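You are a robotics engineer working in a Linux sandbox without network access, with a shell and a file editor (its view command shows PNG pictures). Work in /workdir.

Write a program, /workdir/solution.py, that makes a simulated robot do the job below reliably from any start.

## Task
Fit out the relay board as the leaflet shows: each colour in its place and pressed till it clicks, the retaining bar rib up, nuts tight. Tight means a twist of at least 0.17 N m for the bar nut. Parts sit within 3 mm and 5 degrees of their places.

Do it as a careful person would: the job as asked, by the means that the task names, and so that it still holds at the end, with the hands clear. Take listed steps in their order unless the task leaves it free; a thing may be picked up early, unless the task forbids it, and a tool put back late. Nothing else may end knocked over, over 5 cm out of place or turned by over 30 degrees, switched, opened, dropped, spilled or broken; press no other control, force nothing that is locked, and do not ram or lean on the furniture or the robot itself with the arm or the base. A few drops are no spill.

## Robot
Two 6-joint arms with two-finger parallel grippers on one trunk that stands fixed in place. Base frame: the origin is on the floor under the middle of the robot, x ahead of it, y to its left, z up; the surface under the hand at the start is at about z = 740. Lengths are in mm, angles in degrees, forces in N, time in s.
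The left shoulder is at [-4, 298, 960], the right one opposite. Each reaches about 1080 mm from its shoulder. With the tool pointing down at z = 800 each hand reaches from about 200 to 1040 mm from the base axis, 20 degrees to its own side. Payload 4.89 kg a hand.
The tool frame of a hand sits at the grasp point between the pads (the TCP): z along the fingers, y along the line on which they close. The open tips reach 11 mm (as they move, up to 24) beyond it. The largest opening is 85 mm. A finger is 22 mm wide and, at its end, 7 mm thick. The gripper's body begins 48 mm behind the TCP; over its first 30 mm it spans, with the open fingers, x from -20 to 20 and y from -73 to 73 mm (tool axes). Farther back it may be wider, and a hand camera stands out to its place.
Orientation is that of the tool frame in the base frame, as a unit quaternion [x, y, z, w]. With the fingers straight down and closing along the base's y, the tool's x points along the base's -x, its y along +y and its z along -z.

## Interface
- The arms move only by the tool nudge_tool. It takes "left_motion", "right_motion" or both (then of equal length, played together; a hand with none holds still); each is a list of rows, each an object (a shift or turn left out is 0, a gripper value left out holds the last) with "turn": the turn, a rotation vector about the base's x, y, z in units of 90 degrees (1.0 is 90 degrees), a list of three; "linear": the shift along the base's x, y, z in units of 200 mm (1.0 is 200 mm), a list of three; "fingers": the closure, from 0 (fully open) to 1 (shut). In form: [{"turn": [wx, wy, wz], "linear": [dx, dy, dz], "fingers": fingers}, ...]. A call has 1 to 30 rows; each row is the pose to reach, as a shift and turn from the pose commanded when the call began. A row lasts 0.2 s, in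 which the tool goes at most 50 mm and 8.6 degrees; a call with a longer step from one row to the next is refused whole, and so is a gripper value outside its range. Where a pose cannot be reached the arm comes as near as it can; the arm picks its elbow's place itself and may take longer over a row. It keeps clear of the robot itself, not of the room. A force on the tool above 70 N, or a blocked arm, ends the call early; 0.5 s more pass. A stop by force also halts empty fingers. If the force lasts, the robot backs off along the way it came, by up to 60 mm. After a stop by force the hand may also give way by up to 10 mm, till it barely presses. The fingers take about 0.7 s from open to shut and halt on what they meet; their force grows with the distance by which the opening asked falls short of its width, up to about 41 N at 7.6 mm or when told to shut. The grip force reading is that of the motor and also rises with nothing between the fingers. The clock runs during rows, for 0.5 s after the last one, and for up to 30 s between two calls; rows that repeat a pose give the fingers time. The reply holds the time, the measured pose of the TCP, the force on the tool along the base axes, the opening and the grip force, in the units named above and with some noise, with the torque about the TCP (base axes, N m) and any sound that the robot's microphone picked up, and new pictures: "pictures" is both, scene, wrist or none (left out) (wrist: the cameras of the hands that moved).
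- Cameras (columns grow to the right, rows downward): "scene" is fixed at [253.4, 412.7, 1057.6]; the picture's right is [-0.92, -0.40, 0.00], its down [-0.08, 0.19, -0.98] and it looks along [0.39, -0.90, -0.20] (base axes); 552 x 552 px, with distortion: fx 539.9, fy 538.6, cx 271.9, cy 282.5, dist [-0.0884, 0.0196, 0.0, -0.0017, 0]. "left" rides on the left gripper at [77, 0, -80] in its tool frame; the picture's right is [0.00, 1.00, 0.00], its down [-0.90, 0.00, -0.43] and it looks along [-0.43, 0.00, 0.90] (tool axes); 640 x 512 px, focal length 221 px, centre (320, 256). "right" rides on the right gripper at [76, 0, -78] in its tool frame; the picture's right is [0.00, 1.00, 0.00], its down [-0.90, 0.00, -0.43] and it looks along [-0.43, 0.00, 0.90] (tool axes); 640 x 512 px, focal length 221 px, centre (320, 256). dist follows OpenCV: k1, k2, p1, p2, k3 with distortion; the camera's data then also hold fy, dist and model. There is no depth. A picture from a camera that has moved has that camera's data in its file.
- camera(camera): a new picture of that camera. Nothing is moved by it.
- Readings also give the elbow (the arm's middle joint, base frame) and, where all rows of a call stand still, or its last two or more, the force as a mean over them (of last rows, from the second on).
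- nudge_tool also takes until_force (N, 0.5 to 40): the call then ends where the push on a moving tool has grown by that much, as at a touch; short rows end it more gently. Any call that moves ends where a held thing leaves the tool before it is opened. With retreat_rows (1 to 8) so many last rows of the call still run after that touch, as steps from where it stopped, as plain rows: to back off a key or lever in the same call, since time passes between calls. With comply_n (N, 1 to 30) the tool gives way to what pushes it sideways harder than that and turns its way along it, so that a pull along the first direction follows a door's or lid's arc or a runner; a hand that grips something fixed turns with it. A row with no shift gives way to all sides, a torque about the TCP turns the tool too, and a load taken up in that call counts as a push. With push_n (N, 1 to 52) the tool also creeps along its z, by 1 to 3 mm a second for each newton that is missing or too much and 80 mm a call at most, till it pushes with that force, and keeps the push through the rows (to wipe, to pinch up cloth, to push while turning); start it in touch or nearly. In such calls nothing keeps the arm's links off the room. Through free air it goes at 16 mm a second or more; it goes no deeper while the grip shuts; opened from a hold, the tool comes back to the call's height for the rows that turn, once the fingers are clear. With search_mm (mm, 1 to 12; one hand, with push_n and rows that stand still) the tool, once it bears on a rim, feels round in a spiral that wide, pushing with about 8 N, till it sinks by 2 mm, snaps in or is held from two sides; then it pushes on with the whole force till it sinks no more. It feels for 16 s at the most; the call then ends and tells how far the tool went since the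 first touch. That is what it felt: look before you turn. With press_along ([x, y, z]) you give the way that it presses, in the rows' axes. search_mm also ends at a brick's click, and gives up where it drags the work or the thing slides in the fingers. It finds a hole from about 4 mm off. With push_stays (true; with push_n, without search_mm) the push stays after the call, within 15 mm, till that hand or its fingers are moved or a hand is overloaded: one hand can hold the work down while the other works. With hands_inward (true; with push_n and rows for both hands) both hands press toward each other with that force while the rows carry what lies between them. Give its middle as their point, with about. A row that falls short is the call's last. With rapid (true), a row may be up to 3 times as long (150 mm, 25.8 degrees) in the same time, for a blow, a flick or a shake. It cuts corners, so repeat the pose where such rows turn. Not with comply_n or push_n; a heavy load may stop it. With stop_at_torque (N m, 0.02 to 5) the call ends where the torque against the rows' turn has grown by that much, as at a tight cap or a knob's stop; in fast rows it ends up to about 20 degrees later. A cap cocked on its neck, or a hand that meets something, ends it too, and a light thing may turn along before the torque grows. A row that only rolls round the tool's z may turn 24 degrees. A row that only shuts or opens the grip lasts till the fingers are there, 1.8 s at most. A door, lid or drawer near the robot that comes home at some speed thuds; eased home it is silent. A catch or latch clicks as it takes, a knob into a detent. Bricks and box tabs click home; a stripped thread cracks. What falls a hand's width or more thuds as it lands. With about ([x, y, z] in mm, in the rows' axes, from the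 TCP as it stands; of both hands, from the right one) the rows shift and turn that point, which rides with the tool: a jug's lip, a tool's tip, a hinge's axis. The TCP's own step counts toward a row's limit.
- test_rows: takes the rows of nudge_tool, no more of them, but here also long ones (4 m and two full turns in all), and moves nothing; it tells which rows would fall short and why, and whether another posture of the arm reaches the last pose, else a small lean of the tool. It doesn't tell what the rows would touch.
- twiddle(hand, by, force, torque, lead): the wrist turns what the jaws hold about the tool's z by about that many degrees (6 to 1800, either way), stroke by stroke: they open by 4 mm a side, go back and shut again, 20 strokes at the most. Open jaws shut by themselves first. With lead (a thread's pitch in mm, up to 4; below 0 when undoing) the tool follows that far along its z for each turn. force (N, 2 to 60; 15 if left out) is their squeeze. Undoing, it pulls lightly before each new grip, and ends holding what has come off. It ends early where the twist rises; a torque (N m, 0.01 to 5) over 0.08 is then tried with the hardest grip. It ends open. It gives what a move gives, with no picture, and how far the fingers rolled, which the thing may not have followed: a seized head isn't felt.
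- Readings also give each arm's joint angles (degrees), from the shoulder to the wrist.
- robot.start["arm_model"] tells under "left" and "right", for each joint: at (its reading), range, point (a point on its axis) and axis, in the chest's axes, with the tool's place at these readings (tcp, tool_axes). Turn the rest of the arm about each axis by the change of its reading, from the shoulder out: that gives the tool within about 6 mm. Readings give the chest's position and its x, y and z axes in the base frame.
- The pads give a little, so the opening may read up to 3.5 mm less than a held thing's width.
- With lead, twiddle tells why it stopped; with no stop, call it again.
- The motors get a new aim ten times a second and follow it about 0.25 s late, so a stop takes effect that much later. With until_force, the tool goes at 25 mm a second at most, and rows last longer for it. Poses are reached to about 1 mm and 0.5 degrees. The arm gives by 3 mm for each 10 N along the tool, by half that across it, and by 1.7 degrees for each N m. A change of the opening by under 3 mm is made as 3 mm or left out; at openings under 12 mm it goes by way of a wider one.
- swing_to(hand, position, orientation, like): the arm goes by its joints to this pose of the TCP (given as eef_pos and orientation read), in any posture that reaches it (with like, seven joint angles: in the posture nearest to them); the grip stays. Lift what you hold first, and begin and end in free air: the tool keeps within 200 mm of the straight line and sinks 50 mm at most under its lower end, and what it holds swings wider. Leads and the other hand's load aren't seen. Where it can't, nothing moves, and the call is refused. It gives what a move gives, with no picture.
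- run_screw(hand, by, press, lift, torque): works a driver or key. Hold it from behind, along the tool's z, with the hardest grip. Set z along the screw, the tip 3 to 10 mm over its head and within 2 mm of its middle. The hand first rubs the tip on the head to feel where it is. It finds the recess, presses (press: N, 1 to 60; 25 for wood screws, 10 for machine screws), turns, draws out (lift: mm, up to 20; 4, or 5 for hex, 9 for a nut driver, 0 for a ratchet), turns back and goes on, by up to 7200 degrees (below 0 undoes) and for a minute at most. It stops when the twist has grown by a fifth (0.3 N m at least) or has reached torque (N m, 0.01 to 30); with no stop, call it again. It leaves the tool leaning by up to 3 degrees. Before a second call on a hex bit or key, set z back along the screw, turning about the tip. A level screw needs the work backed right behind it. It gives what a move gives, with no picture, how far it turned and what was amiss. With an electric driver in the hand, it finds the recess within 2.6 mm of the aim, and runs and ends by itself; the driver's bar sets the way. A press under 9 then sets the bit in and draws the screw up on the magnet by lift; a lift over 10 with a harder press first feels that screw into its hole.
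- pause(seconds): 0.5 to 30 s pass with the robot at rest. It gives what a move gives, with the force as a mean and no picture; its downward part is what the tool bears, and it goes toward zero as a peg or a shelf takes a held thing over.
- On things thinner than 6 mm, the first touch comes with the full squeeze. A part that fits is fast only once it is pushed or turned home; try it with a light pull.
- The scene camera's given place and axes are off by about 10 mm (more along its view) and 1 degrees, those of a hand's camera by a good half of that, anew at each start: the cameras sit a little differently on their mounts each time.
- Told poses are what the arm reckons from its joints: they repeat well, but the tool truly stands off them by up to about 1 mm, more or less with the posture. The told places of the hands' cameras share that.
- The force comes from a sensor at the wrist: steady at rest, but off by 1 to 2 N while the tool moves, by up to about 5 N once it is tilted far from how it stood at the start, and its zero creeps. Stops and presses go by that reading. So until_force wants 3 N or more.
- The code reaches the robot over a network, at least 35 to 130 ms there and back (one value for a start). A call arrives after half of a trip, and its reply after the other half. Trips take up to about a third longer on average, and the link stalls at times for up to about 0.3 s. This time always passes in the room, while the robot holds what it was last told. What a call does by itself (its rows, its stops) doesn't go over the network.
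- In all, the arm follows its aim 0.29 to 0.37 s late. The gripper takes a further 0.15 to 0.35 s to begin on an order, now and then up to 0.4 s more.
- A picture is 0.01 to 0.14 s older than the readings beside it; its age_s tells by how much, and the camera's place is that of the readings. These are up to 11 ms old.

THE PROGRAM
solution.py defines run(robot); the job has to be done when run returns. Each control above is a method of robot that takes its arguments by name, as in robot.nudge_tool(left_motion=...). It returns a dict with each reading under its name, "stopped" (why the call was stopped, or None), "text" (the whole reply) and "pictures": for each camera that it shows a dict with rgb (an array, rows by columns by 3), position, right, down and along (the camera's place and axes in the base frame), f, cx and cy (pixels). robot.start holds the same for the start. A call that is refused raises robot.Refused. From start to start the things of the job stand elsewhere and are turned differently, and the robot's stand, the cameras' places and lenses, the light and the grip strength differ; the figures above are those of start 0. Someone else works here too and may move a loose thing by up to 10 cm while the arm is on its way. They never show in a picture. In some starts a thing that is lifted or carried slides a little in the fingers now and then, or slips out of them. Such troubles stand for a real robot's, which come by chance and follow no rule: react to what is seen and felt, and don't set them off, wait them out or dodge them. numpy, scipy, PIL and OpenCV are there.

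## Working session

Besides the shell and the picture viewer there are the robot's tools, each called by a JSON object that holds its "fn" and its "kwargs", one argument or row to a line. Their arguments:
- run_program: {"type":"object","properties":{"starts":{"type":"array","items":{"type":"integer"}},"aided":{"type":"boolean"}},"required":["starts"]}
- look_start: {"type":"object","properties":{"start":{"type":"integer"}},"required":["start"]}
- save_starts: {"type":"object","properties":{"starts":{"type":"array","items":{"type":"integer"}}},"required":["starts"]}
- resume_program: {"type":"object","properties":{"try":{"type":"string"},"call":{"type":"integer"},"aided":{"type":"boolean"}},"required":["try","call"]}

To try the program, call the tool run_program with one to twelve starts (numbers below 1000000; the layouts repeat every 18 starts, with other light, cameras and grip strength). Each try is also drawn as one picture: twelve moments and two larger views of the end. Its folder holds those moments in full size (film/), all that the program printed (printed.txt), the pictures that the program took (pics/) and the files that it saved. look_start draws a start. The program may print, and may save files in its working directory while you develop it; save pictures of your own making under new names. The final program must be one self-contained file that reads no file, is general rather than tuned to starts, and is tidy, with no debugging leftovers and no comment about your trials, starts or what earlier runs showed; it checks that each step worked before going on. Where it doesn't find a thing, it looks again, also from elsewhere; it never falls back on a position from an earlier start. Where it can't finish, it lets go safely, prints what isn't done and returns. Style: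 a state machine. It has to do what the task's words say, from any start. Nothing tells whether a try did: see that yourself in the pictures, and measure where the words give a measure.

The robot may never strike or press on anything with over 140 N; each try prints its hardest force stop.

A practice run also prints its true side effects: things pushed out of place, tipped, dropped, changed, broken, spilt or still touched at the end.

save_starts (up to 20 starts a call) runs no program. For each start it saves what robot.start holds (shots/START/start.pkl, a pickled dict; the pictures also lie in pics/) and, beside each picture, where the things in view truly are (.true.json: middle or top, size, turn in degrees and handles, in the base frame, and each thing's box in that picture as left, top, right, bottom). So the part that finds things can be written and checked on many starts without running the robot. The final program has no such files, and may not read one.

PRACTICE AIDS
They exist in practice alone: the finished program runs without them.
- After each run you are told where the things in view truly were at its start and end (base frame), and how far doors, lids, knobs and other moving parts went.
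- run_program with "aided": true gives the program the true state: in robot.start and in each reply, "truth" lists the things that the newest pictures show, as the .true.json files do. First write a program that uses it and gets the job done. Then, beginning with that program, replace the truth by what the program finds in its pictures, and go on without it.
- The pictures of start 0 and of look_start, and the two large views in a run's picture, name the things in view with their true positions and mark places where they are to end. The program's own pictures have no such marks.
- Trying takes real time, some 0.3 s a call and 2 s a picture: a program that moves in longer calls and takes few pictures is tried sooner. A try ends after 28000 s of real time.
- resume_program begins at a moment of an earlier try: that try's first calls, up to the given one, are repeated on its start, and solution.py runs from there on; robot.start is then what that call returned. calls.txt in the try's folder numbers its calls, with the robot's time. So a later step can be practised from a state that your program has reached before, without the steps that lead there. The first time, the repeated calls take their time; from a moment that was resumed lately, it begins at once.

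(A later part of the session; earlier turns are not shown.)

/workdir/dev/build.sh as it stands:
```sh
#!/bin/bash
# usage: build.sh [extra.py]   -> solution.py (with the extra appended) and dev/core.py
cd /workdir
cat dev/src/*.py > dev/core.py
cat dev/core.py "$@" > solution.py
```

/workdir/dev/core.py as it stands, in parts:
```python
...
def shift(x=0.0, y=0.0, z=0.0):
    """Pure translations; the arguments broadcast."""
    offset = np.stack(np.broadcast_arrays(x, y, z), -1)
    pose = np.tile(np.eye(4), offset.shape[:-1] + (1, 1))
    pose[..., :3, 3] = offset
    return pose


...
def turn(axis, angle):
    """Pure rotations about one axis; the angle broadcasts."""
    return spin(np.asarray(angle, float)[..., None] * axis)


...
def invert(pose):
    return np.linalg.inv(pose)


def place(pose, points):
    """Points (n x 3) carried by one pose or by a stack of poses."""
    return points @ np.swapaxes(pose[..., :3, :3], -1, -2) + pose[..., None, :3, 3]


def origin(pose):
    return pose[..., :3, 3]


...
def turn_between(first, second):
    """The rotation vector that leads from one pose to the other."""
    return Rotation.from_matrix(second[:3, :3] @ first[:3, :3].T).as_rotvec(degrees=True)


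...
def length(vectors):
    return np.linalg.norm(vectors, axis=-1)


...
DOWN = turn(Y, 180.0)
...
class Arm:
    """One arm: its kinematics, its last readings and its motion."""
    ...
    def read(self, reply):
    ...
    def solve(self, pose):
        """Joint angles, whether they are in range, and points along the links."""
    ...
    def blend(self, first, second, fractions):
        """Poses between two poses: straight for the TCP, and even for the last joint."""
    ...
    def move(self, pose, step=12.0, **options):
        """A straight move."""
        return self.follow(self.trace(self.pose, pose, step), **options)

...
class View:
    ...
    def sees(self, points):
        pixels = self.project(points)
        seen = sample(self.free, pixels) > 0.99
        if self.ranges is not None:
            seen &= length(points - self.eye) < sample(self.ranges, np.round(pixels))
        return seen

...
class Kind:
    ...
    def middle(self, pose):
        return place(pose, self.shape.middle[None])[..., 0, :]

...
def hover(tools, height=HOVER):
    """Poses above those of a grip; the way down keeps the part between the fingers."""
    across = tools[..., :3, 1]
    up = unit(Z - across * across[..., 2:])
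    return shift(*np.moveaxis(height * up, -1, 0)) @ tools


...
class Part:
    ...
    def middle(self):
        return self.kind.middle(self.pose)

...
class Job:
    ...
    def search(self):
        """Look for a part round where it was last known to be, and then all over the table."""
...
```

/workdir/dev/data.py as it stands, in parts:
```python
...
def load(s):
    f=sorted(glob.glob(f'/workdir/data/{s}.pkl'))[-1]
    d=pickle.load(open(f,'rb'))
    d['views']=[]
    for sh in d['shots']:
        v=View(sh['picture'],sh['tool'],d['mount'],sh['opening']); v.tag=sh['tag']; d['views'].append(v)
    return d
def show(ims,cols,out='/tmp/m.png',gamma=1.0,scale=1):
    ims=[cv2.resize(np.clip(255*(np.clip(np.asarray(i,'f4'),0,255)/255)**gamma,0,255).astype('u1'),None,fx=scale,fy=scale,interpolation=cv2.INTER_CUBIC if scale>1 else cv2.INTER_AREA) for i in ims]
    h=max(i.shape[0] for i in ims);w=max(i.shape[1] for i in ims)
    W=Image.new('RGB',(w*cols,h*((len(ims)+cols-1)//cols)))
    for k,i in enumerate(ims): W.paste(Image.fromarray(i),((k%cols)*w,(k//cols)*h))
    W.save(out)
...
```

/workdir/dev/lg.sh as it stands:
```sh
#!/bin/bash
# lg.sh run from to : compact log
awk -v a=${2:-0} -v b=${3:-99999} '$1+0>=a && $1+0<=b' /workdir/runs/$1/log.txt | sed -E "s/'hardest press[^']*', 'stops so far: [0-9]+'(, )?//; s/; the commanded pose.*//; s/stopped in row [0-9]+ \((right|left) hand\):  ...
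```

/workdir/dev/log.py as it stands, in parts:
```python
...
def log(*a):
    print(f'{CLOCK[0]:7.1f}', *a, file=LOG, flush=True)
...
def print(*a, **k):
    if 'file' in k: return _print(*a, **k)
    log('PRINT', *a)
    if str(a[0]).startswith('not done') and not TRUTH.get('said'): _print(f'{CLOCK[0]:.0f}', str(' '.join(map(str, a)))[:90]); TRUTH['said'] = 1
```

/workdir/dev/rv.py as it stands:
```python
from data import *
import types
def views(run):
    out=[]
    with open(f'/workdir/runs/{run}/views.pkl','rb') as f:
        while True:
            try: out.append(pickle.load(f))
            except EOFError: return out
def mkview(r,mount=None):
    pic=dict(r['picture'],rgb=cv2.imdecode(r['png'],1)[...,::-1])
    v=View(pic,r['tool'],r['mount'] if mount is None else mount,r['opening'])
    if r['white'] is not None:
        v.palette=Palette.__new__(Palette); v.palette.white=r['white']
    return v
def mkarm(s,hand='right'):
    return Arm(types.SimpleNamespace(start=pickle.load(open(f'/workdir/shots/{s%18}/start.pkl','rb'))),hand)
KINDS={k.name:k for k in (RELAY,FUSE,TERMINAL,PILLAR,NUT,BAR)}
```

View /tmp/m.png

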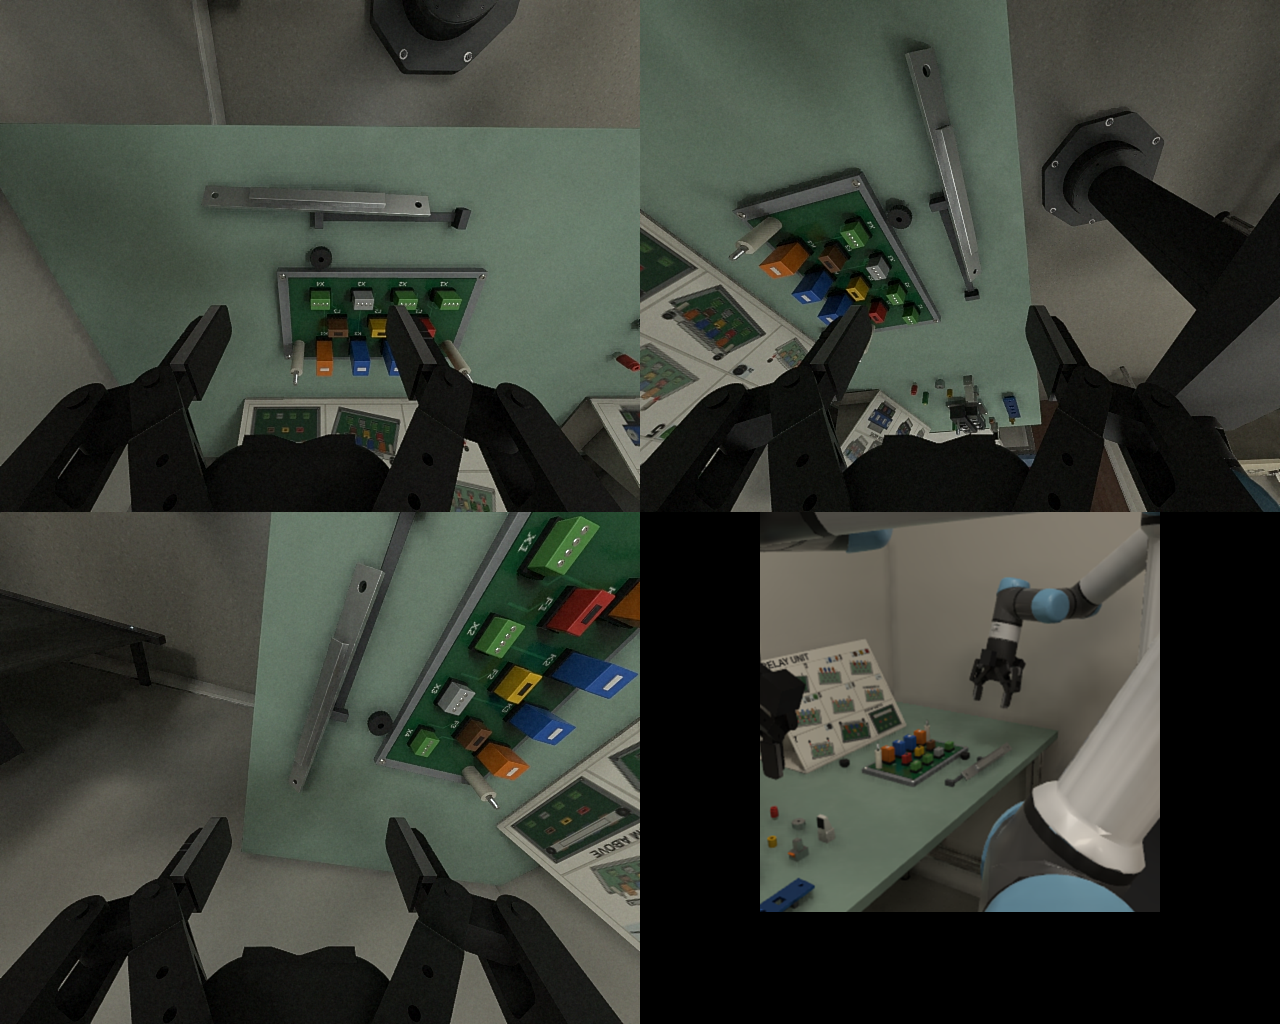

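```bash
cd /workdir; cat > /tmp/a.py <<'E'
from rv import *
vs=views('022_start186')
arm=mkarm(186); 
r=vs[72]; r2=vs[73]
pose=[p for p in vs[77]['parts'] if p[0]=='bar'][0][2]
tool=hover(pose@r2['plan']['grip'])
print(tool.round(2), arm.solve(tool)[:2], arm.solve(r['tool'])[:2], r['tool'].round(2), arm.limits, sep='\n')
print(arm.solve(tool)[2].round())
print(np.array(arm.robot.start['arm_model']['right']['range']))
E
dev/py /tmp/a.py; cat dev/exp_common.py | head -30
```

```text
[[   0.04    0.76    0.65  465.15]
 [   1.     -0.03   -0.03 -359.59]
 [   0.      0.65   -0.76  810.39]
 [   0.      0.      0.      1.  ]]
(array([-16.41,  34.77, 160.11, 234.58,  80.87,  79.18]), np.True_)
(array([ -5.27,   2.52, 127.15, 135.01, 104.13,  69.11]), np.True_)
[[  -0.25    0.97    0.07  507.1 ]
 [   0.93    0.26   -0.25 -386.1 ]
 [  -0.26    0.     -0.97  910.  ]
 [   0.      0.      0.      1.  ]]
[[-167.  167.]
 [ -92.  109.]
 [   6.  161.]
 [ -63.  270.]
 [  22.  158.]
 [-172.  172.]]
[[ 295. -482. 1309.]
 [ 282. -478. 1260.]
 [ 270. -474. 1211.]
 [ 257. -471. 1162.]
 [ 245. -467. 1113.]
 [ 232. -463. 1063.]
 [ 220. -460. 1014.]
 [ 207. -456.  965.]
 [ 194. -452.  916.]
 [ 185. -497.  930.]
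 [ 198. -455.  930.]
 [ 210. -414.  930.]
 [ 222. -373.  930.]
 [ 234. -332.  930.]
 [ 212. -325.  911.]
 [ 238. -333.  934.]
 [ 264. -340.  956.]
 [ 289. -348.  978.]
 [ 315. -355. 1001.]
 [ 279. -352. 1028.]
 [ 304. -353.  999.]
 [ 328. -354.  970.]
 [ 353. -355.  941.]]
[[-170.  170.]
 [ -95.  112.]
 [   0.    0.]
 [   2.  164.]
 [ -66.  273.]
 [-170.  170.]
 [-175.  175.]]

import pickle
MOUNT=np.array([[0.00351, -0.90069, -0.43442, 85.02817], [1.0, 0.0025, 0.00284, 0.83847], [-0.00141, -0.43443, 0.9007, -90.57286], [0.0, 0.0, 0.0, 1.0]])
BOARD=shift(679.29,-360.82,754)@turn(Z,-0.04)
THINGS=dict(red=(480,-373,13),p1=(488,-441,45),g1=(634,-553,16),g2=(608,-706,16),g3=(665,-604,16),grey=(714,-521,16),n1=(787,-538,16),n2=(828,-488,16),yellow=(819,-399,13),p2=(787,-343,45),b1=(829,-233,21),brown=(739,-171,13),b2=(612,-106,21),o1=(567,-181,21),o2=(485,-123,21))
def mkspace(skip=()):
    H=np.zeros(MAP_SIZE,np.float32)
    x=np.arange(MAP_SIZE[0])+MAP_LOW[0]
    H[:]=np.clip((x-170)*1.6,0,240)[:,None]
    def paint(pts,h):
        m=np.zeros(MAP_SIZE,np.uint8); fill_hull(m,(pts[:,:2]-MAP_LOW)[:,::-1],1); H[m>0]=np.maximum(H[m>0],h)
    paint(rectangle(77,130),60); paint(rectangle(12,120)+[-145,0,0],28); paint(rectangle(150,300)+[30,660,0],80)
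    for k,(a,b,h) in THINGS.items():
        if k not in skip: paint(circle(22 if h==21 else 15)+[a-679.3,b+360.8,0],h)
    return Space(BOARD@shift(z=-14),H,(480,-435,2000))
class Exp:
    def __init__(s,robot):
        np.set_printoptions(precision=2, suppress=True, linewidth=150)
        s.arm=Arm(robot,'right'); s.arm.mount=MOUNT; s.shots=[]; s.robot=robot
    def snap(s,tag):
        v=s.arm.look(); s.shots.append(dict(tag=tag,picture=s.arm.reply['pictures']['right'],tool=v.tool,opening=v.opening))
        pickle.dump(s.shots,open('shots.pkl','wb'))
    def go(s,pose,opening,skip=()):
        way=route(s.arm,mkspace(skip),s.arm.pose,pose,opening)
        if way is None: raise Trouble('no way')
        s.arm.follow(way)
    def say(s,tag):
        r=s.arm.reply
        print(tag,origin(s.arm.pose),s.arm.force,'open',s.arm.opening,'|',r['stopped'],'|',[l for l in r['text'].split('\n') if not l.startswith(('left_','right_','chest','clock'))])
    def stand_up(s,name,plug_dir,size,zt,spot,t=30):
```

```bash
cd /workdir; cat > dev/t15.py <<'E'

import pickle
def run(robot):
    rng=np.random.default_rng(int(robot.start['right_joint angles'][1]*100)%1000+int(abs(robot.start['pictures']['scene']['position'][0])*100))
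    out=[]
    for hand in ('right','left'):
        arm=Arm(robot,hand)
        n=0
        while n<350:
            r=rng.uniform(330,760) if n%4 else rng.uniform(760,1100); b=np.radians(rng.uniform(-65,65))
            pos=arm.shoulder*[1,1,0]+[r*np.cos(b),r*np.sin(b),rng.uniform(750,900) if n%3 else rng.uniform(900,1080)]
            if pos[0]<380: continue
            az=rng.uniform(0,360); ln=rng.uniform(0,72)
            pose=shift(*pos)@turn(Z,az)@turn(Y,ln)@turn(Z,rng.uniform(0,360))@DOWN
            if not arm.solve(pose)[1]: continue
            way=arm.blend(arm.pose,pose,np.arange(1,13)/12)
            if not arm.solve(way)[1].all(): continue
            rows=[{'linear':((origin(p)-origin(arm.pose))/200).tolist(),'turn':(turn_between(arm.pose,p)/90).tolist()} for p in way]
            try: rep=robot.test_rows(**{hand+'_motion':rows}); text=rep['text']
            except robot.Refused as e: text='REFUSED '+str(e); rep={}
            out.append((hand,pose,text,{k:v for k,v in rep.items() if k not in ('text','pictures')} if n<3 else None)); n+=1
    pickle.dump(out,open('tests.pkl','wb'))
E
dev/build.sh dev/t15.py
```

```text
(no output)
```

{"fn": "run_program", "kwargs": {
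  "starts": [6,2]
}}

```text
start 6: the program ran to its end; ended at 99 s after 700 calls; force stops 0; side effects: none; picture: runs/023_start6/film.png
truly, at the start (base frame, mm): retaining bar middle [513.0, -391.0, 753.0], turned -92.0 degrees; pillar middle [818.0, -235.0, 762.0], turned 48.0 degrees; pillar middle [727.0, -538.0, 762.0], turned 154.0 degrees; orange relay middle [504.0, -155.0, 750.0], turned -81.0 degrees; blue relay middle [786.0, -368.0, 750.0], turned -27.0 degrees; blue relay middle [551.0, -66.0, 750.0], turned 28.0 degrees; orange relay middle [745.0, -143.0, 750.0], turned -164.0 degrees; red fuse plug middle [659.0, -137.0, 746.0], turned 28.0 degrees; yellow fuse plug middle [742.0, -38.0, 746.0], turned 129.0 degrees; brown fuse plug middle [562.0, -136.0, 746.0], turned -54.0 degrees; green terminal block middle [790.0, -431.0, 748.0], turned -45.0 degrees; green terminal block middle [647.0, -612.0, 748.0], turned 170.0 degrees; grey terminal block middle [719.0, -579.0, 748.0], turned -84.0 degrees; green terminal block middle [580.0, -490.0, 748.0], turned 138.0 degrees; bar nut middle [821.0, -186.0, 748.0], turned -164.0 degrees; bar nut middle [583.0, -387.0, 748.0], turned -107.0 degrees
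truly, at the end (base frame, mm): retaining bar middle [513.0, -391.0, 753.0], turned -92.0 degrees; pillar middle [818.0, -235.0, 762.0], turned 48.0 degrees; pillar middle [727.0, -538.0, 762.0], turned 154.0 degrees; orange relay middle [504.0, -155.0, 750.0], turned -81.0 degrees; blue relay middle [786.0, -368.0, 750.0], turned -27.0 degrees; blue relay middle [551.0, -66.0, 750.0], turned 28.0 degrees; orange relay middle [745.0, -143.0, 750.0], turned -164.0 degrees; red fuse plug middle [659.0, -137.0, 746.0], turned 28.0 degrees; yellow fuse plug middle [742.0, -38.0, 746.0], turned 129.0 degrees; brown fuse plug middle [562.0, -136.0, 746.0], turned -54.0 degrees; green terminal block middle [790.0, -431.0, 748.0], turned -45.0 degrees; green terminal block middle [647.0, -612.0, 748.0], turned 170.0 degrees; grey terminal block middle [719.0, -579.0, 748.0], turned -84.0 degrees; green terminal block middle [580.0, -490.0, 748.0], turned 138.0 degrees; bar nut middle [821.0, -186.0, 748.0], turned -164.0 degrees; bar nut middle [583.0, -387.0, 748.0], turned -107.0 degrees

start 2: the program ran to its end; ended at 85 s after 700 calls; force stops 0; side effects: none; picture: runs/023_start2/film.png
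truly, at the start (base frame, mm): retaining bar middle [704.0, 194.0, 761.0], turned -45.0 degrees; pillar middle [1029.0, 190.0, 762.0], turned 47.0 degrees; pillar middle [1019.0, 272.0, 762.0], turned -21.0 degrees; orange relay middle [921.0, 355.0, 750.0], turned 135.0 degrees; blue relay middle [848.0, 421.0, 750.0], turned 84.0 degrees; blue relay middle [540.0, 332.0, 750.0], turned -160.0 degrees; orange relay middle [641.0, 168.0, 750.0], turned 84.0 degrees; red fuse plug middle [691.0, 480.0, 746.0], turned 122.0 degrees; yellow fuse plug middle [623.0, 373.0, 746.0], turned -3.0 degrees; brown fuse plug middle [637.0, 615.0, 746.0], turned -177.0 degrees; green terminal block middle [664.0, 416.0, 748.0], turned -2.0 degrees; green terminal block middle [781.0, 51.0, 748.0], turned 86.0 degrees; grey terminal block middle [880.0, 148.0, 748.0], turned 95.0 degrees; green terminal block middle [1054.0, 227.0, 748.0], turned -60.0 degrees; bar nut middle [996.0, 109.0, 748.0], turned 64.0 degrees; bar nut middle [739.0, 94.0, 748.0], turned 51.0 degrees
truly, at the end (base frame, mm): retaining bar middle [704.0, 194.0, 761.0], turned -45.0 degrees; pillar middle [1029.0, 190.0, 762.0], turned 47.0 degrees; pillar middle [1019.0, 272.0, 762.0], turned -21.0 degrees; orange relay middle [921.0, 355.0, 750.0], turned 135.0 degrees; blue relay middle [848.0, 421.0, 750.0], turned 84.0 degrees; blue relay middle [540.0, 332.0, 750.0], turned -160.0 degrees; orange relay middle [641.0, 168.0, 750.0], turned 84.0 degrees; red fuse plug middle [691.0, 480.0, 746.0], turned 122.0 degrees; yellow fuse plug middle [623.0, 373.0, 746.0], turned -3.0 degrees; brown fuse plug middle [637.0, 615.0, 746.0], turned -177.0 degrees; green terminal block middle [664.0, 416.0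, 748.0], turned -2.0 degrees; green terminal block middle [781.0, 51.0, 748.0], turned 86.0 degrees; grey terminal block middle [880.0, 148.0, 748.0], turned 95.0 degrees; green terminal block middle [1054.0, 227.0, 748.0], turned -60.0 degrees; bar nut middle [996.0, 109.0, 748.0], turned 64.0 degrees; bar nut middle [739.0, 94.0, 748.0], turned 51.0 degrees
```

```bash
cd /workdir; cat > /tmp/a.py <<'E'
from rv import *
import re,collections
rows=[]
for s in (6,2):
    T=pickle.load(open(f'/workdir/runs/023_start{s}/tests.pkl','rb'))
    if s==6: print(T[0][2:], T[1][2:])
    C=collections.Counter(re.sub(r'[-\d.]+','#',t[2])[:260] for t in T)
    for k,v in C.most_common(6): print(v,repr(k))
E
dev/py /tmp/a.py | cut -c1-700
```

```text
('every row is in reach', {'stopped': None, 'every row is in reach': ''}) ('every row is in reach', {'stopped': None, 'every row is in reach': ''})
615 'every row is in reach'
11 'left hand would fall short: row # (row #: joint # at its end (# is at the shoulder); short by # mm and # degrees; another posture of the arm reaches the last pose)'
7 'right hand would fall short: row #, #, # (row #: joint # at its end (# is at the shoulder); short by # mm and # degrees; another posture of the arm reaches the last pose)'
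7 'left hand would fall short: row #, #, # (row #: joint # at its end (# is at the shoulder); short by # mm and # degrees; another posture of the arm reaches the last pose)'
6 'right hand would fall short: row #, #, #, #, # (row #: the arm would meet the other arm; short by # mm and # degrees; no clear posture reaches the last pose from here; it does with the tool turned by [#, #, #] degrees about the base axes)'
6 'right hand would fall short: row #, # (row #: joint # at its end (# is at the shoulder); short by # mm and # degrees; another posture of the arm reaches the last pose)'
607 'every row is in reach'
11 'right hand would fall short: row #, # (row #: joint # at its end (# is at the shoulder); short by # mm and # degrees; another posture of the arm reaches the last pose)'
9 'right hand would fall short: row # (row #: joint # at its end (# is at the shoulder); short by # mm and # degrees; another posture of the arm reaches the last pose)'
6 'left hand would fall short: row #, #, #, #, #, #, # (row #: the arm would meet the other arm; short by # mm and # degrees; no clear posture reaches the last pose from here; it does with the tool turned by [#, #, #] degrees about the base axes)'
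6 'left hand would fall short: row # (row #: joint # at its end (# is at the shoulder); short by # mm and # degrees; another posture of the arm reaches the last pose)'
6 'left hand would fall short: row #, #, #, #, #, # (row #: the arm would meet the other arm; short by # mm and # degrees; no clear posture reaches the last pose from here; it does with the tool turned by [#, #, #] degrees about the base axes)'
```

```bash
cd /workdir; cat > /tmp/a.py <<'E'
from rv import *
import re,collections
np.set_printoptions(precision=0,suppress=True)
R=[]
for s in (6,2):
    arms={h:mkarm(s,h) for h in ('right','left')}
    for hand,pose,text,_ in pickle.load(open(f'/workdir/runs/023_start{s}/tests.pkl','rb')):
        j,g,l=arms[hand].solve(pose)
        m=re.search(r'\(row \d+: ([^;]*);',text)
        why=m.group(1)[:40] if m else 'ok' if 'every' in text else text[:50]
        last=', 12 (' in text or 'row 12 (' in text
        R.append((why,last,hand,j,l,pose,text,arms[hand]))
C=collections.Counter((r[0],r[1]) for r in R); print(C)
for why in set(r[0] for r in R):
    if why=='ok' or 'other arm' in why: continue
    print(why)
    for r in [r for r in R if r[0]==why and r[1]][:14]:
        print('  ',r[2],r[3],origin(r[5]),re.search(r'short by [^;]*',r[6]).group(0), re.search(r'row [\d, ]*',r[6]).group(0))
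J=np.array([r[3] for r in R if r[0]=='ok']); print(J.min(0),J.max(0))
pickle.dump([r[:7] for r in R],open('/tmp/R.pkl','wb'))
E
dev/py /tmp/a.py | cut -c1-300
```

```text
Counter({('ok', False): 1222, ('the arm would meet the other arm', True): 81, ('joint 6 at its end (1 is at the shoulder', True): 80, ("the arm would meet the robot's body", True): 12, ('joint 3 at its end (1 is at the shoulder', True): 5})
joint 3 at its end (1 is at the shoulder
   right [-38.  87.  15. 135.  75. 157.] [ 984. -898.  768.] short by 50.0 mm and 279.0 degrees row 12 
   right [-23.  62.  65. 185. 140. 136.] [ 843. -815.  931.] short by 18.0 mm and 129.0 degrees row 12 
   left [-46.  95.   8. 159. 128. 124.] [ 753. 1168.  815.] short by 61.0 mm and 197.0 degrees row 12 
   left [-34.  73.  35.  86. 130. 163.] [713. 887. 757.] short by 16.0 mm and 59.0 degrees row 12 
   right [  32.   67.   30.  123.   33. -141.] [ 667.  360. 1006.] short by 23.0 mm and 220.0 degrees row 12 
the arm would meet the robot's body
   right [-33.  59.  66.  96. 153.  44.] [ 621. -883.  816.] short by 6.0 mm and 1.0 degrees row 11, 12 
   right [ -20.   64.  153.  254.   35. -145.] [ 467. -215.  785.] short by 6.0 mm and 3.0 degrees row 11, 12 
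   left [ 62.  53.  47. 114. 148.  64.] [ 528. -298. 1038.] short by 9.0 mm and 2.0 degrees row 12 
   left [ 33.  14. 139. 150. 148.  44.] [416. 274. 892.] short by 16.0 mm and 3.0 degrees row 12 
   left [  8.  33.  93. 143. 150.  50.] [743. 401. 997.] short by 4.0 mm and 1.0 degrees row 11, 12 
   left [ 29.  43. 110. 167. 150.  39.] [619. 200. 830.] short by 23.0 mm and 5.0 degrees row 12 
   right [ 18.  65.  78. 167. 149.  59.] [ 810. -248.  760.] short by 27.0 mm and 6.0 degrees row 12 
   right [ 37.  36.  89.  94. 155. -89.] [ 596. -127.  944.] short by 4.0 mm and 3.0 degrees row 12 
   right [-38.  61.  52. 150. 156.  31.] [  696. -1020.   990.] short by 4.0 mm and 1.0 degrees row 10, 11, 12 
   left [  38.   52.  133.  234.  123. -128.] [463.  95. 770.] short by 5.0 mm and 2.0 degrees row 12 
   left [-20.  39. 137. 212. 155.  43.] [442. 647. 877.] short by 16.0 mm and 10.0 degrees row 12 
   left [  41.   47.  147.  260.  121. -167.] [393. 120. 875.] short by 6.0 mm and 74.0 degrees row 12 
joint 6 at its end (1 is at the shoulder
   right [-53.  30.  78.  89.  97. 171.] [ 504. -835.  944.] short by 6.0 mm and 50.0 degrees row 10, 11, 12 
   right [-67.  59.  57. 112.  67. 153.] [  580. -1069.   774.] short by 10.0 mm and 57.0 degrees row 10, 11, 12 
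   right [-66.  50. 121. 218.  96. 162.] [ 415. -955.  750.] short by 7.0 mm and 48.0 degrees row 10, 11, 12 
   right [-80. -10. 147. 186.  49. 136.] [ 418. -761. 1047.] short by 5.0 mm and 52.0 degrees row 11, 12 
   right [ -7.  23.  93.  61.  47. 153.] [ 526. -172.  996.] short by 1.0 mm and 28.0 degrees row 12 
   right [-71.  21.  75.  69.  82. 148.] [ 390. -859. 1059.] short by 7.0 mm and 67.0 degrees row 10, 11, 12 
   right [-55.  46. 103. 123.  32. 159.] [ 648. -664.  757.] short by 4.0 mm and 40.0 degrees row 10, 11, 12 
   right [-65.  42.  74. 120.  90. 168.] [  493. -1050.   869.] short by 8.0 mm and 48.0 degrees row 10, 11, 12 
   right [-42.  35. 102. 158. 154. 169.] [ 476. -914.  962.] short by 5.0 mm and 32.0 degrees row 10, 11, 12 
   right [-48.  17. 130. 168.  98. 153.] [ 486. -735.  851.] short by 4.0 mm and 43.0 degrees row 11, 12 
   right [-54.  33.  78. 123.  40. 145.] [ 744. -824. 1052.] short by 4.0 mm and 29.0 degrees row 12 
   right [-35.  19. 158. 187.  52. 168.] [ 465. -357.  803.] short by 2.0 mm and 26.0 degrees row 11, 12 
   right [-45.  67.  62. 185.  99. 150.] [  801. -1024.   833.] short by 8.0 mm and 46.0 degrees row 11, 12 
   right [-42.  71.  19.  87.  79. 169.] [ 835. -870.  847.] short by 4.0 mm and 31.0 degrees row 11, 12 
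[ -88.  -43.    6.   16.   22. -172.] [ 63.  95. 158. 267. 157. 172.]
```

```bash
cd /workdir; cat > /tmp/a.py <<'E'
from rv import *
np.set_printoptions(precision=0,suppress=True)
R=pickle.load(open('/tmp/R.pkl','rb'))
arms={h:mkarm(6,h) for h in ('right','left')}
def feat(hand,j,l):
    a=arms[hand]; w=l[8:]
    return np.array([length(w[:,:2]).min(), length((w-a.shoulder)[:,:2]).min(), length(w-a.shoulder).min(), w[:,0].min()])
out=[]
for why,last,hand,j,l,pose,text in R:
    if why=='ok' or 'body' in why: out.append((why[:2],hand[0],j,feat(hand,j,l)))
vs=views('022_start186'); pose=[p for p in vs[77]['parts'] if p[0]=='bar'][0][2]; tool=hover(pose@vs[73]['plan']['grip'])
j,g,l=arms['right'].solve(tool); out.append(('XX','r',j,feat('right',j,l)))
for k in (0,2):
    print('sorted by',k)
    for o in sorted(out,key=lambda o:o[3][k])[:16]: print('  ',*o)
print('j5'); 
for o in sorted(out,key=lambda o:-o[2][4])[:26]: print('  ',o[0],o[2][4:].round(),end='')
E
dev/py /tmp/a.py | cut -c1-700; dev/lg.sh 022_start185 540 600; dev/lg.sh 022_start188 60 200
```

```text
sorted by 0
   ok r [ 51.  31. 134. 159. 157. 145.] [179. 319. 319. 140.]
   th l [  41.   47.  147.  260.  121. -167.] [200. 214. 237. 126.]
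   ok l [ 46.  34. 132. 202. 114. -95.] [208. 332. 333. 179.]
   ok r [ 63.  41.  94. 148. 130. -53.] [213. 543. 544. 183.]
   ok l [  57.   46.  104.  194.  112. -113.] [218. 497. 501. 211.]
   ok l [ 55.  52. 105. 196. 134. 134.] [218. 482. 497. 215.]
   ok l [ 39.  45. 132. 236. 141.  46.] [232. 320. 332. 211.]
   ok r [ 40.   4. 131. 192. 115. 136.] [232. 307. 341. 198.]
   ok r [ 39.  20. 138. 190. 152. -86.] [236. 295. 298. 185.]
   ok l [ 49.  28. 112. 167. 123. -74.] [237. 445. 449. 236.]
   ok r [ 36.  42. 146. 213. 130. 149.] [238. 229. 242. 146.]
   th l [  38.   52.  133.  234.  123. -128.] [241. 298. 326. 195.]
   ok l [ 56.  24.  88. 116. 114.   0.] [244. 524. 576. 232.]
   ok r [ 43.  37. 123. 163. 129.  91.] [247. 386. 387. 235.]
   ok r [ 47.  11.  96.  99. 114.  75.] [251. 449. 542. 251.]
   ok r [ 32.  40. 148. 212. 138. 128.] [253. 218. 228. 151.]
sorted by 2
   XX r [-16.  35. 160. 235.  81.  79.] [388. 138. 145. 185.]
   ok l [ 21.  -9. 158. 211.  98.  32.] [277. 135. 159. 125.]
   ok l [-53. -43. 157. 136.  61. -31.] [417.  68. 164.  70.]
   ok l [ -12.  -18.  156.  182.   86. -141.] [366. 128. 170. 177.]
   ok r [-50.  -5. 156. 181.  82.  10.] [493. 150. 170. 127.]
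   ok l [ -7.  17. 156. 195.  94.  24.] [375. 174. 174. 220.]
   ok r [-21.  -6. 155. 205.  75.  74.] [419. 155. 177. 190.]
   ok r [ -3.  36. 155. 220. 108. -25.] [364. 172. 180. 215.]
   ok l [-11. -34. 154. 168.  99. -75.] [347. 103. 187. 154.]
   ok l [-34.  49. 153. 245.  69.  91.] [469. 166. 191. 182.]
   ok r [ -11.   -5.  153.  164.   50. -168.] [389. 171. 193. 221.]
   th r [ -20.   64.  153.  254.   35. -145.] [403. 138. 194. 185.]
   ok l [ -4.  29. 153. 216.  99. -97.] [382. 195. 197. 240.]
   ok l [ -18.   48.  152.  252.   46. -167.] [427. 176. 200. 222.]
   ok r [ -4. -42. 151. 152.  79. 107.] [320.  86. 204. 133.]
   ok r [-68.  19. 151. 171.  55.   4.] [588. 204. 205. 100.]
j5
   ok [157.   5.]   ok [157. -70.]   ok [157. 145.]   th [156.  31.]   ok [156. -32.]   th [155.  43.]   th [155. -89.]   ok [155. -40.]   ok [155. -28.]   th [153.  44.]   ok [152. -86.]   ok [151. 145.]   th [150.  50.]   ok [150. 116.]   th [150.  39.]   ok [150.  -9.]   ok [149. -61.]   th [149.  59.]   ok [ 149. -161.]   ok [148.  90.]   th [148.  44.]   th [148.  64.]   ok [147.  22.]   ok [146.   3.]   ok [145. 106.]   ok [145. 137.]
 563.3  set_down off [2.9 -0.5 3.1] turn 0.8 op 25.2 ['the right forearm leant on something, up to 50 N']
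 563.3 set_down RAISED Trouble('a move fell short') call 169
 564.9  recover off [2.9 -0.5 3.1] turn 0.8 op 25.2 ['the right forearm leant on something, up to 50 N']
 567.9  recover off [-0.9 -0.3 76.7] turn 0.3 op 25.2 ['the right forearm leant on something, up to 50 N']
 567.9 put_aside red fuse at [43 214 6] up 0.0 w25 gap8 lean 25>65 to [-60 240] up 1 #171
 577.0  set_down off [0.2 -0.5 2] turn 0.2 op 25.2 ["TOUCH
 580.5 set_down flat False #176
 598.6 fit_flat red fuse v37 1.29 at [-60.7 239.1 13.2] z-row [0.0, 0.0, 1.0] err [-0.3 -0.6 -1.1]
 598.6 fit_freely red fuse v37 1.29 at [-60.7 239.2 13.5] z-row [-0.03, -0.01, 1.0] err [-0.2 -0.5 -0.9]
 598.6 study flat True #180
 598.6 choose red fuse at [-61 239 13] up 1.0 w25 gap8 lean 0>0 FINAL #180
 66.8  [519.8 -312.5 763.9] op 0.0 ["TOUCH
 68.5 map_table board [629.9 -311.5 753.9] -0.11 mount [79.8 1.1 -76.9] parts 16 #20
 68.5 choose orange relay at [103 -15 10] up 0.0 w28 gap8 lean 35>55 to [-20 -200] up 1 #20
 101.7 refine approach relay v17 0.18 shift [1.3 5.1 0] turn [-0 0 -11.7] err [-43.1 72.5 0.4]
 115.8 fit_flat orange relay v18 0.40 at [90.2 -12.3 10.5] z-row [1.0, 0.0, 0.0] err [-56.9 70.1 0.4]
 115.8 fit_freely orange relay v18 0.29 at [93.2 -12.2 28.4] z-row [0.97, -0.02, 0.25] err [-54 70.1 18.3]
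 115.8 study RAISED Trouble('the orange relay is not where it seemed to be') call 24
 136.0 find_stray orange relay v21 1.28 at [145.5 -82.9 10.7] z-row [1.0, -0.0, 0.0] err [-1.8 -0.7 0.6]
 154.2 fit_flat orange relay v24 1.36 at [146.2 -82.8 10.5] z-row [1.0, 0.0, 0.0] err [-1.1 -0.6 0.4]
 154.2 fit_freely orange relay v24 1.35 at [146.2 -82.8 10.6] z-row [1.0, -0.0, 0.0] err [-1.1 -0.6 0.6]
 154.2 study flat True #31
 154.2 choose orange relay at [146 -83 10] up 0.0 w28 gap8 lean 35>55 to [-20 -200] up 1 #31
 162.7 refine approach relay v27 1.24 shift [-0.7 0.2 0] turn [-0 -0 0.5] err [-1.8 -0.4 0.4]
 184.9  set_down off [0.3 -0 1.8] turn 0.2 op 28.1 ["TOUCH
 188.5 set_down flat False #41
 188.5 choose orange relay at [-200 112 10] up 0.0 w28 gap8 lean 40>50 to [-20 280] up 1 #41
 195.6 refine approach relay v28 1.44 shift [-0.8 -0.3 0] turn [0 -0 -0.3] err [-1.5 -1.5 0.4]
```

```bash
cd /workdir; grep -ac "leant" runs/0*/log.txt | grep -v ":0"; dev/lg.sh 022_start185 525 565; cat > /tmp/a.py <<'E'
from rv import *
np.set_printoptions(precision=1,suppress=True)
vs=views('022_start185')
for r in vs:
    if 525<r['clock']<600: print(r['n'],r['clock'],r['state'])
r=[r for r in vs if 535<r['clock']<563 and r['state']=='approach'][0]
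hand='left' if 'left' in open('/workdir/runs/022_start185/log.txt').read()[-3000:] else 'right'
arm=mkarm(185,hand); p=r['plan']; tool=p['target']@p['grip']; j,g,l=arm.solve(tool); print(hand,tool.round(2),j,g); print(place(invert(r['board']),l).round()); print(l[8:14].round(), origin(r['board']))
E
dev/py /tmp/a.py; ls runs/022_start185/film
```

```text
runs/022_start185/log.txt:3
 525.0  press_home off [0.5 0 21.9] turn 0.4 op 0.0 ["TOUCH
 528.0  press_home off [0.1 0 21.9] turn 0.4 op 0.0 ["TOUCH
 529.4 press_home [870.7 -383.8 851.8] op 0.0 #159
 530.8 refine check relay v35 1.29 shift [-0.1 1.6 0] turn [0 0 0] err [-0.5 -0.1 -1.1]
 530.8 check TILT orange relay 0 [754.0, 795.0] #160
 530.8 tick_off [870.8 -383.9 851.8] op 0.0 #160
 530.8 choose red fuse at [44 214 6] up 0.0 w25 gap8 lean 25>65 to [20 220] up 1 #160
 536.5 refine approach fuse v36 1.35 shift [-0.8 0.7 0] turn [0 0 0] err [-1.7 -0.3 -0.9]
 563.3  set_down off [2.9 -0.5 3.1] turn 0.8 op 25.2 ['the right forearm leant on something, up to 50 N']
 563.3 set_down RAISED Trouble('a move fell short') call 169
 564.9  recover off [2.9 -0.5 3.1] turn 0.8 op 25.2 ['the right forearm leant on something, up to 50 N']
35 530.8 check
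36 536.5 approach
37 587.9 study
38 592.2 study
39 598.6 study
left [[  0.3  -0.7   0.6 833.9]
 [ -0.3  -0.7  -0.6 -76.2]
 [  0.9   0.   -0.4 762.4]
 [  0.    0.    0.    1. ]] [ 17.9  72.9  69.1 204.4  65.6 167.8] True
[[-385.  600.  332.]
 [-356.  590.  292.]
 [-326.  581.  252.]
 [-296.  571.  212.]
 [-266.  561.  172.]
 [-236.  552.  132.]
 [-207.  542.   92.]
 [-177.  533.   52.]
 [-147.  523.   12.]
 [-142.  569.   23.]
 [-155.  528.   23.]
 [-168.  487.   23.]
 [-182.  446.   23.]
 [-195.  405.   23.]
 [-208.  409.   -3.]
 [-193.  404.   28.]
 [-177.  399.   59.]
 [-162.  394.   90.]
 [-146.  389.  121.]
 [-180.  420.  131.]
 [-155.  395.  115.]
 [-130.  370.   99.]
 [-106.  346.   82.]]
[[683. 211. 764.]
 [688. 257. 776.]
 [674. 216. 776.]
 [661. 175. 776.]
 [648. 134. 776.]
 [635.  93. 776.]] [ 829.4 -311.7  752.6]
00_0s.png
01_51s.png
02_125s.png
03_196s.png
04_314s.png
05_442s.png
06_686s.png
07_893s.png
08_1105s.png
09_1361s.png
10_1593s.png
11_2000s.png
```

```bash
cd /workdir; sed -i "s/^hand=.*/hand='right'/" /tmp/a.py; cat >> /tmp/a.py <<'E'
for t in r['truth']:
    if not any(k in t['name'] for k in ('relay','fuse','terminal','pillar','nut')): print(t)
show([np.array(Image.open('/workdir/runs/022_start185/film/06_686s.png').convert('RGB')),mkview(vs[37]).rgb],2)
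E
dev/py /tmp/a.py | tail -36 | cut -c1-200
```

```text
38 592.2 study
39 598.6 study
right [[  0.3  -0.7   0.6 833.9]
 [ -0.3  -0.7  -0.6 -76.2]
 [  0.9   0.   -0.4 762.4]
 [  0.    0.    0.    1. ]] [  29.2   73.7   58.7  162.7  150.7 -123.8] True
[[-417.   97.  326.]
 [-384.  115.  292.]
 [-351.  133.  258.]
 [-318.  152.  223.]
 [-286.  170.  189.]
 [-253.  188.  154.]
 [-220.  207.  120.]
 [-187.  225.   86.]
 [-154.  243.   51.]
 [-142.  198.   62.]
 [-163.  236.   62.]
 [-184.  273.   62.]
 [-205.  311.   62.]
 [-226.  349.   62.]
 [-249.  336.   46.]
 [-222.  351.   64.]
 [-196.  365.   82.]
 [-170.  380.   99.]
 [-143.  395.  117.]
 [-180.  420.  131.]
 [-155.  395.  115.]
 [-130.  370.   99.]
 [-106.  346.   82.]]
[[ 675.  -69.  804.]
 [ 687. -113.  814.]
 [ 666.  -76.  814.]
 [ 645.  -38.  814.]
 [ 624.   -1.  814.]
 [ 603.   37.  814.]] [ 829.4 -311.7  752.6]
{'name': 'retaining bar', 'centre': [700.0, -294.0, 756.0], 'size': [240.0, 24.0, 14.0], 'yaw': 100.0, 'tilt': 5, 'foot_top_z': [740.0, 773.0]}
```

View /tmp/m.png

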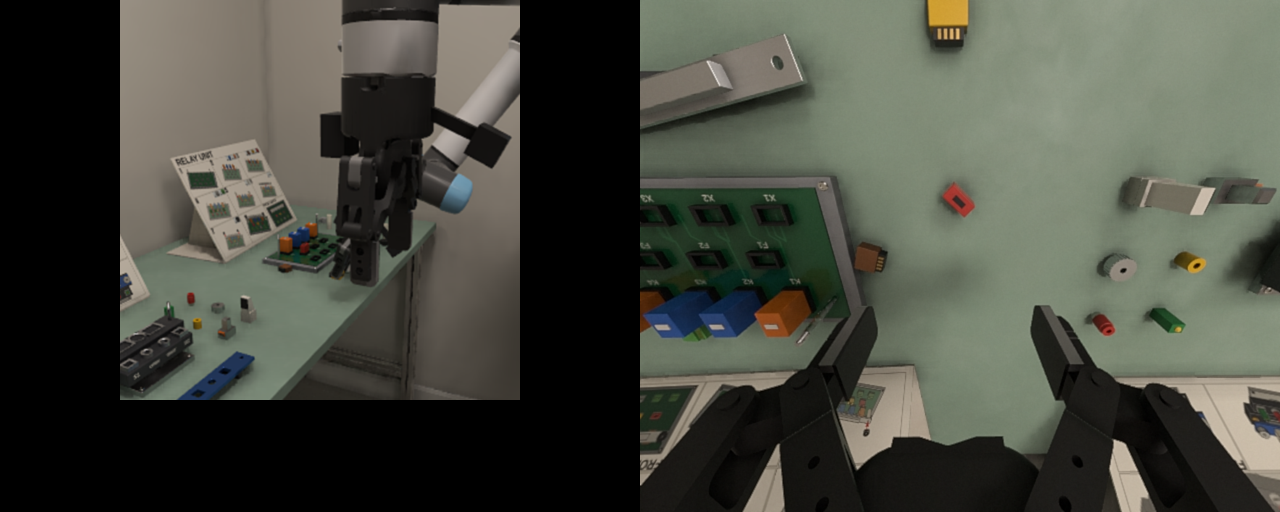

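```bash
cd /workdir; cat > /tmp/a.py <<'E'
from rv import *
np.set_printoptions(precision=1,suppress=True)
vs=views('022_start185')
r=vs[36]
for p in r['parts']:
    m=KINDS[p[0]].middle(p[2])
    if length(m[:2]-[660,-70])<220: print(p[0],p[1],m,p[3:])
seen={}
for q in vs[:20]+vs[37:40]:
    for t in q['truth'] or []:
        if 'centre' in t and length(np.array(t['centre'][:2])-[660,-70])<200: seen[(t['name'],tuple(t['centre']))]=q['n']
print(seen)
arm=mkarm(185); print(arm.upper_arm,arm.forearm,arm.wrist_width,arm.wrist_length,arm.tool_length,arm.offset,arm.shoulder)
m=arm.robot.start['arm_model']['right']; print(np.array(m['point']),np.array(m['axis']),m['at'],m['tcp'])
ims=[mkview(q).rgb for q in vs[:17] if mkview(q).sees(np.array([[660,-70,740.]]))[0]]
show(ims[:4],2,gamma=0.8)
E
dev/py /tmp/a.py | cut -c1-600
```

```text
fuse red [873.1 -98.1 745.1] (True, False, False)
fuse yellow [653.1 -79.7 745.1] (True, False, False)
fuse brown [ 829.3 -160.6  745.1] (True, False, False)
{('orange relay', (733.0, -134.0, 750.0)): 19, ('blue relay', (629.0, -203.0, 750.0)): 19, ('orange relay', (785.0, -33.0, 750.0)): 19, ('yellow fuse plug', (654.0, -78.0, 746.0)): 39, ('brown fuse plug', (830.0, -159.0, 746.0)): 39, ('red fuse plug', (769.0, -72.0, 753.0)): 39}
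425.0180670222522 392.02004858298454 126.91937999999996 99.9995286807463 242.00819 133.9938 [  60.  -420.   959.9]
[[  60.  -420.     0. ]
 [ 105.6 -289.8    0. ]
 [ 105.6 -289.8    0. ]
 [  64.5 -414.2  425. ]
 [ 429.4 -541.9  360.1]
 [ 471.3 -422.1  360.1]
 [ 565.6 -455.1  260. ]] [[ 0.   0.   1. ]
 [ 0.3  0.9  0. ]
 [ 0.   0.   0. ]
 [ 0.3  0.9  0. ]
 [-0.3 -0.9  0. ]
 [-0.9  0.3  0. ]
 [-0.   0.  -1. ]] [-19.3, 0.31, 0.0, 99.21, 99.47, 89.99, -19.35] [565.5, -455.0, 118.0]
```

```bash
cd /workdir; cat > dev/t15.py <<'E'

import pickle
def run(robot):
    rng=np.random.default_rng(int(abs(robot.start['pictures']['scene']['position'][0])*100))
    out=[]
    arm=Arm(robot,'right'); idle=Arm(robot,'left')
    idle.move(shift(380,420,1050)@DOWN,30)
    hand='right'; n=0
    while n<900:
        pos=np.array([rng.uniform(400,640),rng.uniform(-750,100),rng.uniform(750,830) if n%3 else rng.uniform(830,950)])
        az=rng.uniform(0,360); ln=rng.uniform(15,72)
        pose=shift(*pos)@turn(Z,az)@turn(Y,ln)@turn(Z,rng.uniform(0,360))@DOWN
        j,g,l=arm.solve(pose)
        if not g or j[4]>146 or l[:,2].min()<790: continue
        w=l[8:]
        if length(w[:,:2]).min()>290 and length((w-arm.shoulder)[:,:2]).min()>190: continue
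        way=arm.blend(arm.pose,pose,np.arange(1,13)/12)
        if not arm.solve(way)[1].all(): continue
        turns=np.array([turn_between(arm.pose,p) for p in way])
        if length(np.diff(turns,axis=0)).max()>60: continue
        rows=[{'linear':((origin(p)-origin(arm.pose))/200).tolist(),'turn':(t/90).tolist()} for p,t in zip(way,turns)]
        try: text=robot.test_rows(**{hand+'_motion':rows})['text']
        except robot.Refused as e: text='REFUSED '+str(e)
        out.append((hand,pose,text,None)); n+=1
    pickle.dump(out,open('tests.pkl','wb'))
E
dev/build.sh dev/t15.py; cat > /tmp/a.py <<'E'
from rv import *
for s in range(18):
    a=mkarm(s); print(s,a.shoulder.round(),end='; ')
E
dev/py /tmp/a.py
```

```text
0 [  60. -420.  960.]; 1 [  60. -420.  960.]; 2 [  60. -420.  960.]; 3 [  60. -420.  960.]; 4 [  60. -420.  960.]; 5 [  60. -420.  960.]; 6 [  60. -420.  960.]; 7 [  60. -420.  960.]; 8 [  60. -420.  960.]; 9 [  60. -420.  960.]; 10 [  60. -420.  960.]; 11 [  60. -420.  960.]; 12 [  60. -420.  960.]; 13 [  60. -420.  960.]; 14 [  60. -420.  960.]; 15 [  60. -420.  960.]; 16 [  60. -420.  960.]; 17 [  60. -420.  960.]; 
```

{"fn": "run_program", "kwargs": {
  "starts": [6,5]
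}}

```text
start 6: the program ran to its end; ended at 138 s after 901 calls; force stops 0; side effects: none; picture: runs/024_start6/film.png
truly, at the start (base frame, mm): retaining bar middle [513.0, -391.0, 753.0], turned -92.0 degrees; pillar middle [818.0, -235.0, 762.0], turned 48.0 degrees; pillar middle [727.0, -538.0, 762.0], turned 154.0 degrees; orange relay middle [504.0, -155.0, 750.0], turned -81.0 degrees; blue relay middle [786.0, -368.0, 750.0], turned -27.0 degrees; blue relay middle [551.0, -66.0, 750.0], turned 28.0 degrees; orange relay middle [745.0, -143.0, 750.0], turned -164.0 degrees; red fuse plug middle [659.0, -137.0, 746.0], turned 28.0 degrees; yellow fuse plug middle [742.0, -38.0, 746.0], turned 129.0 degrees; brown fuse plug middle [562.0, -136.0, 746.0], turned -54.0 degrees; green terminal block middle [790.0, -431.0, 748.0], turned -45.0 degrees; green terminal block middle [647.0, -612.0, 748.0], turned 170.0 degrees; grey terminal block middle [719.0, -579.0, 748.0], turned -84.0 degrees; green terminal block middle [580.0, -490.0, 748.0], turned 138.0 degrees; bar nut middle [821.0, -186.0, 748.0], turned -164.0 degrees; bar nut middle [583.0, -387.0, 748.0], turned -107.0 degrees
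truly, at the end (base frame, mm): retaining bar middle [513.0, -391.0, 753.0], turned -92.0 degrees; pillar middle [818.0, -235.0, 762.0], turned 48.0 degrees; pillar middle [727.0, -538.0, 762.0], turned 154.0 degrees; orange relay middle [504.0, -155.0, 750.0], turned -81.0 degrees; blue relay middle [786.0, -368.0, 750.0], turned -27.0 degrees; blue relay middle [551.0, -66.0, 750.0], turned 28.0 degrees; orange relay middle [745.0, -143.0, 750.0], turned -164.0 degrees; red fuse plug middle [659.0, -137.0, 746.0], turned 28.0 degrees; yellow fuse plug middle [742.0, -38.0, 746.0], turned 129.0 degrees; brown fuse plug middle [562.0, -136.0, 746.0], turned -54.0 degrees; green terminal block middle [790.0, -431.0, 748.0], turned -45.0 degrees; green terminal block middle [647.0, -612.0, 748.0], turned 170.0 degrees; grey terminal block middle [719.0, -579.0, 748.0], turned -84.0 degrees; green terminal block middle [580.0, -490.0, 748.0], turned 138.0 degrees; bar nut middle [821.0, -186.0, 748.0], turned -164.0 degrees; bar nut middle [583.0, -387.0, 748.0], turned -107.0 degrees

start 5: the program ran to its end; ended at 80 s after 901 calls; force stops 0; side effects: none; picture: runs/024_start5/film.png
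truly, at the start (base frame, mm): retaining bar middle [700.0, -293.0, 756.0], turned 100.0 degrees; pillar middle [690.0, -501.0, 762.0], turned -36.0 degrees; pillar middle [882.0, -521.0, 762.0], turned -169.0 degrees; orange relay middle [733.0, -133.0, 750.0], turned 46.0 degrees; blue relay middle [629.0, -203.0, 750.0], turned 118.0 degrees; blue relay middle [1030.0, -28.0, 750.0], turned -104.0 degrees; orange relay middle [785.0, -32.0, 750.0], turned 40.0 degrees; red fuse plug middle [874.0, -97.0, 746.0], turned -107.0 degrees; yellow fuse plug middle [654.0, -78.0, 746.0], turned -90.0 degrees; brown fuse plug middle [830.0, -159.0, 746.0], turned -19.0 degrees; green terminal block middle [750.0, -597.0, 748.0], turned 91.0 degrees; green terminal block middle [778.0, -665.0, 748.0], turned 61.0 degrees; grey terminal block middle [929.0, -574.0, 748.0], turned -21.0 degrees; green terminal block middle [921.0, -380.0, 748.0], turned -2.0 degrees; bar nut middle [674.0, -445.0, 748.0], turned 70.0 degrees; bar nut middle [703.0, -589.0, 748.0], turned -80.0 degrees
truly, at the end (base frame, mm): retaining bar middle [700.0, -293.0, 756.0], turned 100.0 degrees; pillar middle [690.0, -501.0, 762.0], turned -36.0 degrees; pillar middle [882.0, -521.0, 762.0], turned -169.0 degrees; orange relay middle [733.0, -133.0, 750.0], turned 46.0 degrees; blue relay middle [629.0, -203.0, 750.0], turned 118.0 degrees; blue relay middle [1030.0, -28.0, 750.0], turned -104.0 degrees; orange relay middle [785.0, -32.0, 750.0], turned 40.0 degrees; red fuse plug middle [874.0, -97.0, 746.0], turned -107.0 degrees; yellow fuse plug middle [654.0, -78.0, 746.0], turned -90.0 degrees; brown fuse plug middle [830.0, -159.0, 746.0], turned -19.0 degrees; green terminal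 block middle [750.0, -597.0, 748.0], turned 91.0 degrees; green terminal block middle [778.0, -665.0, 748.0], turned 61.0 degrees; grey terminal block middle [929.0, -574.0, 748.0], turned -21.0 degrees; green terminal block middle [921.0, -380.0, 748.0], turned -2.0 degrees; bar nut middle [674.0, -445.0, 748.0], turned 70.0 degrees; bar nut middle [703.0, -589.0, 748.0], turned -80.0 degrees
```

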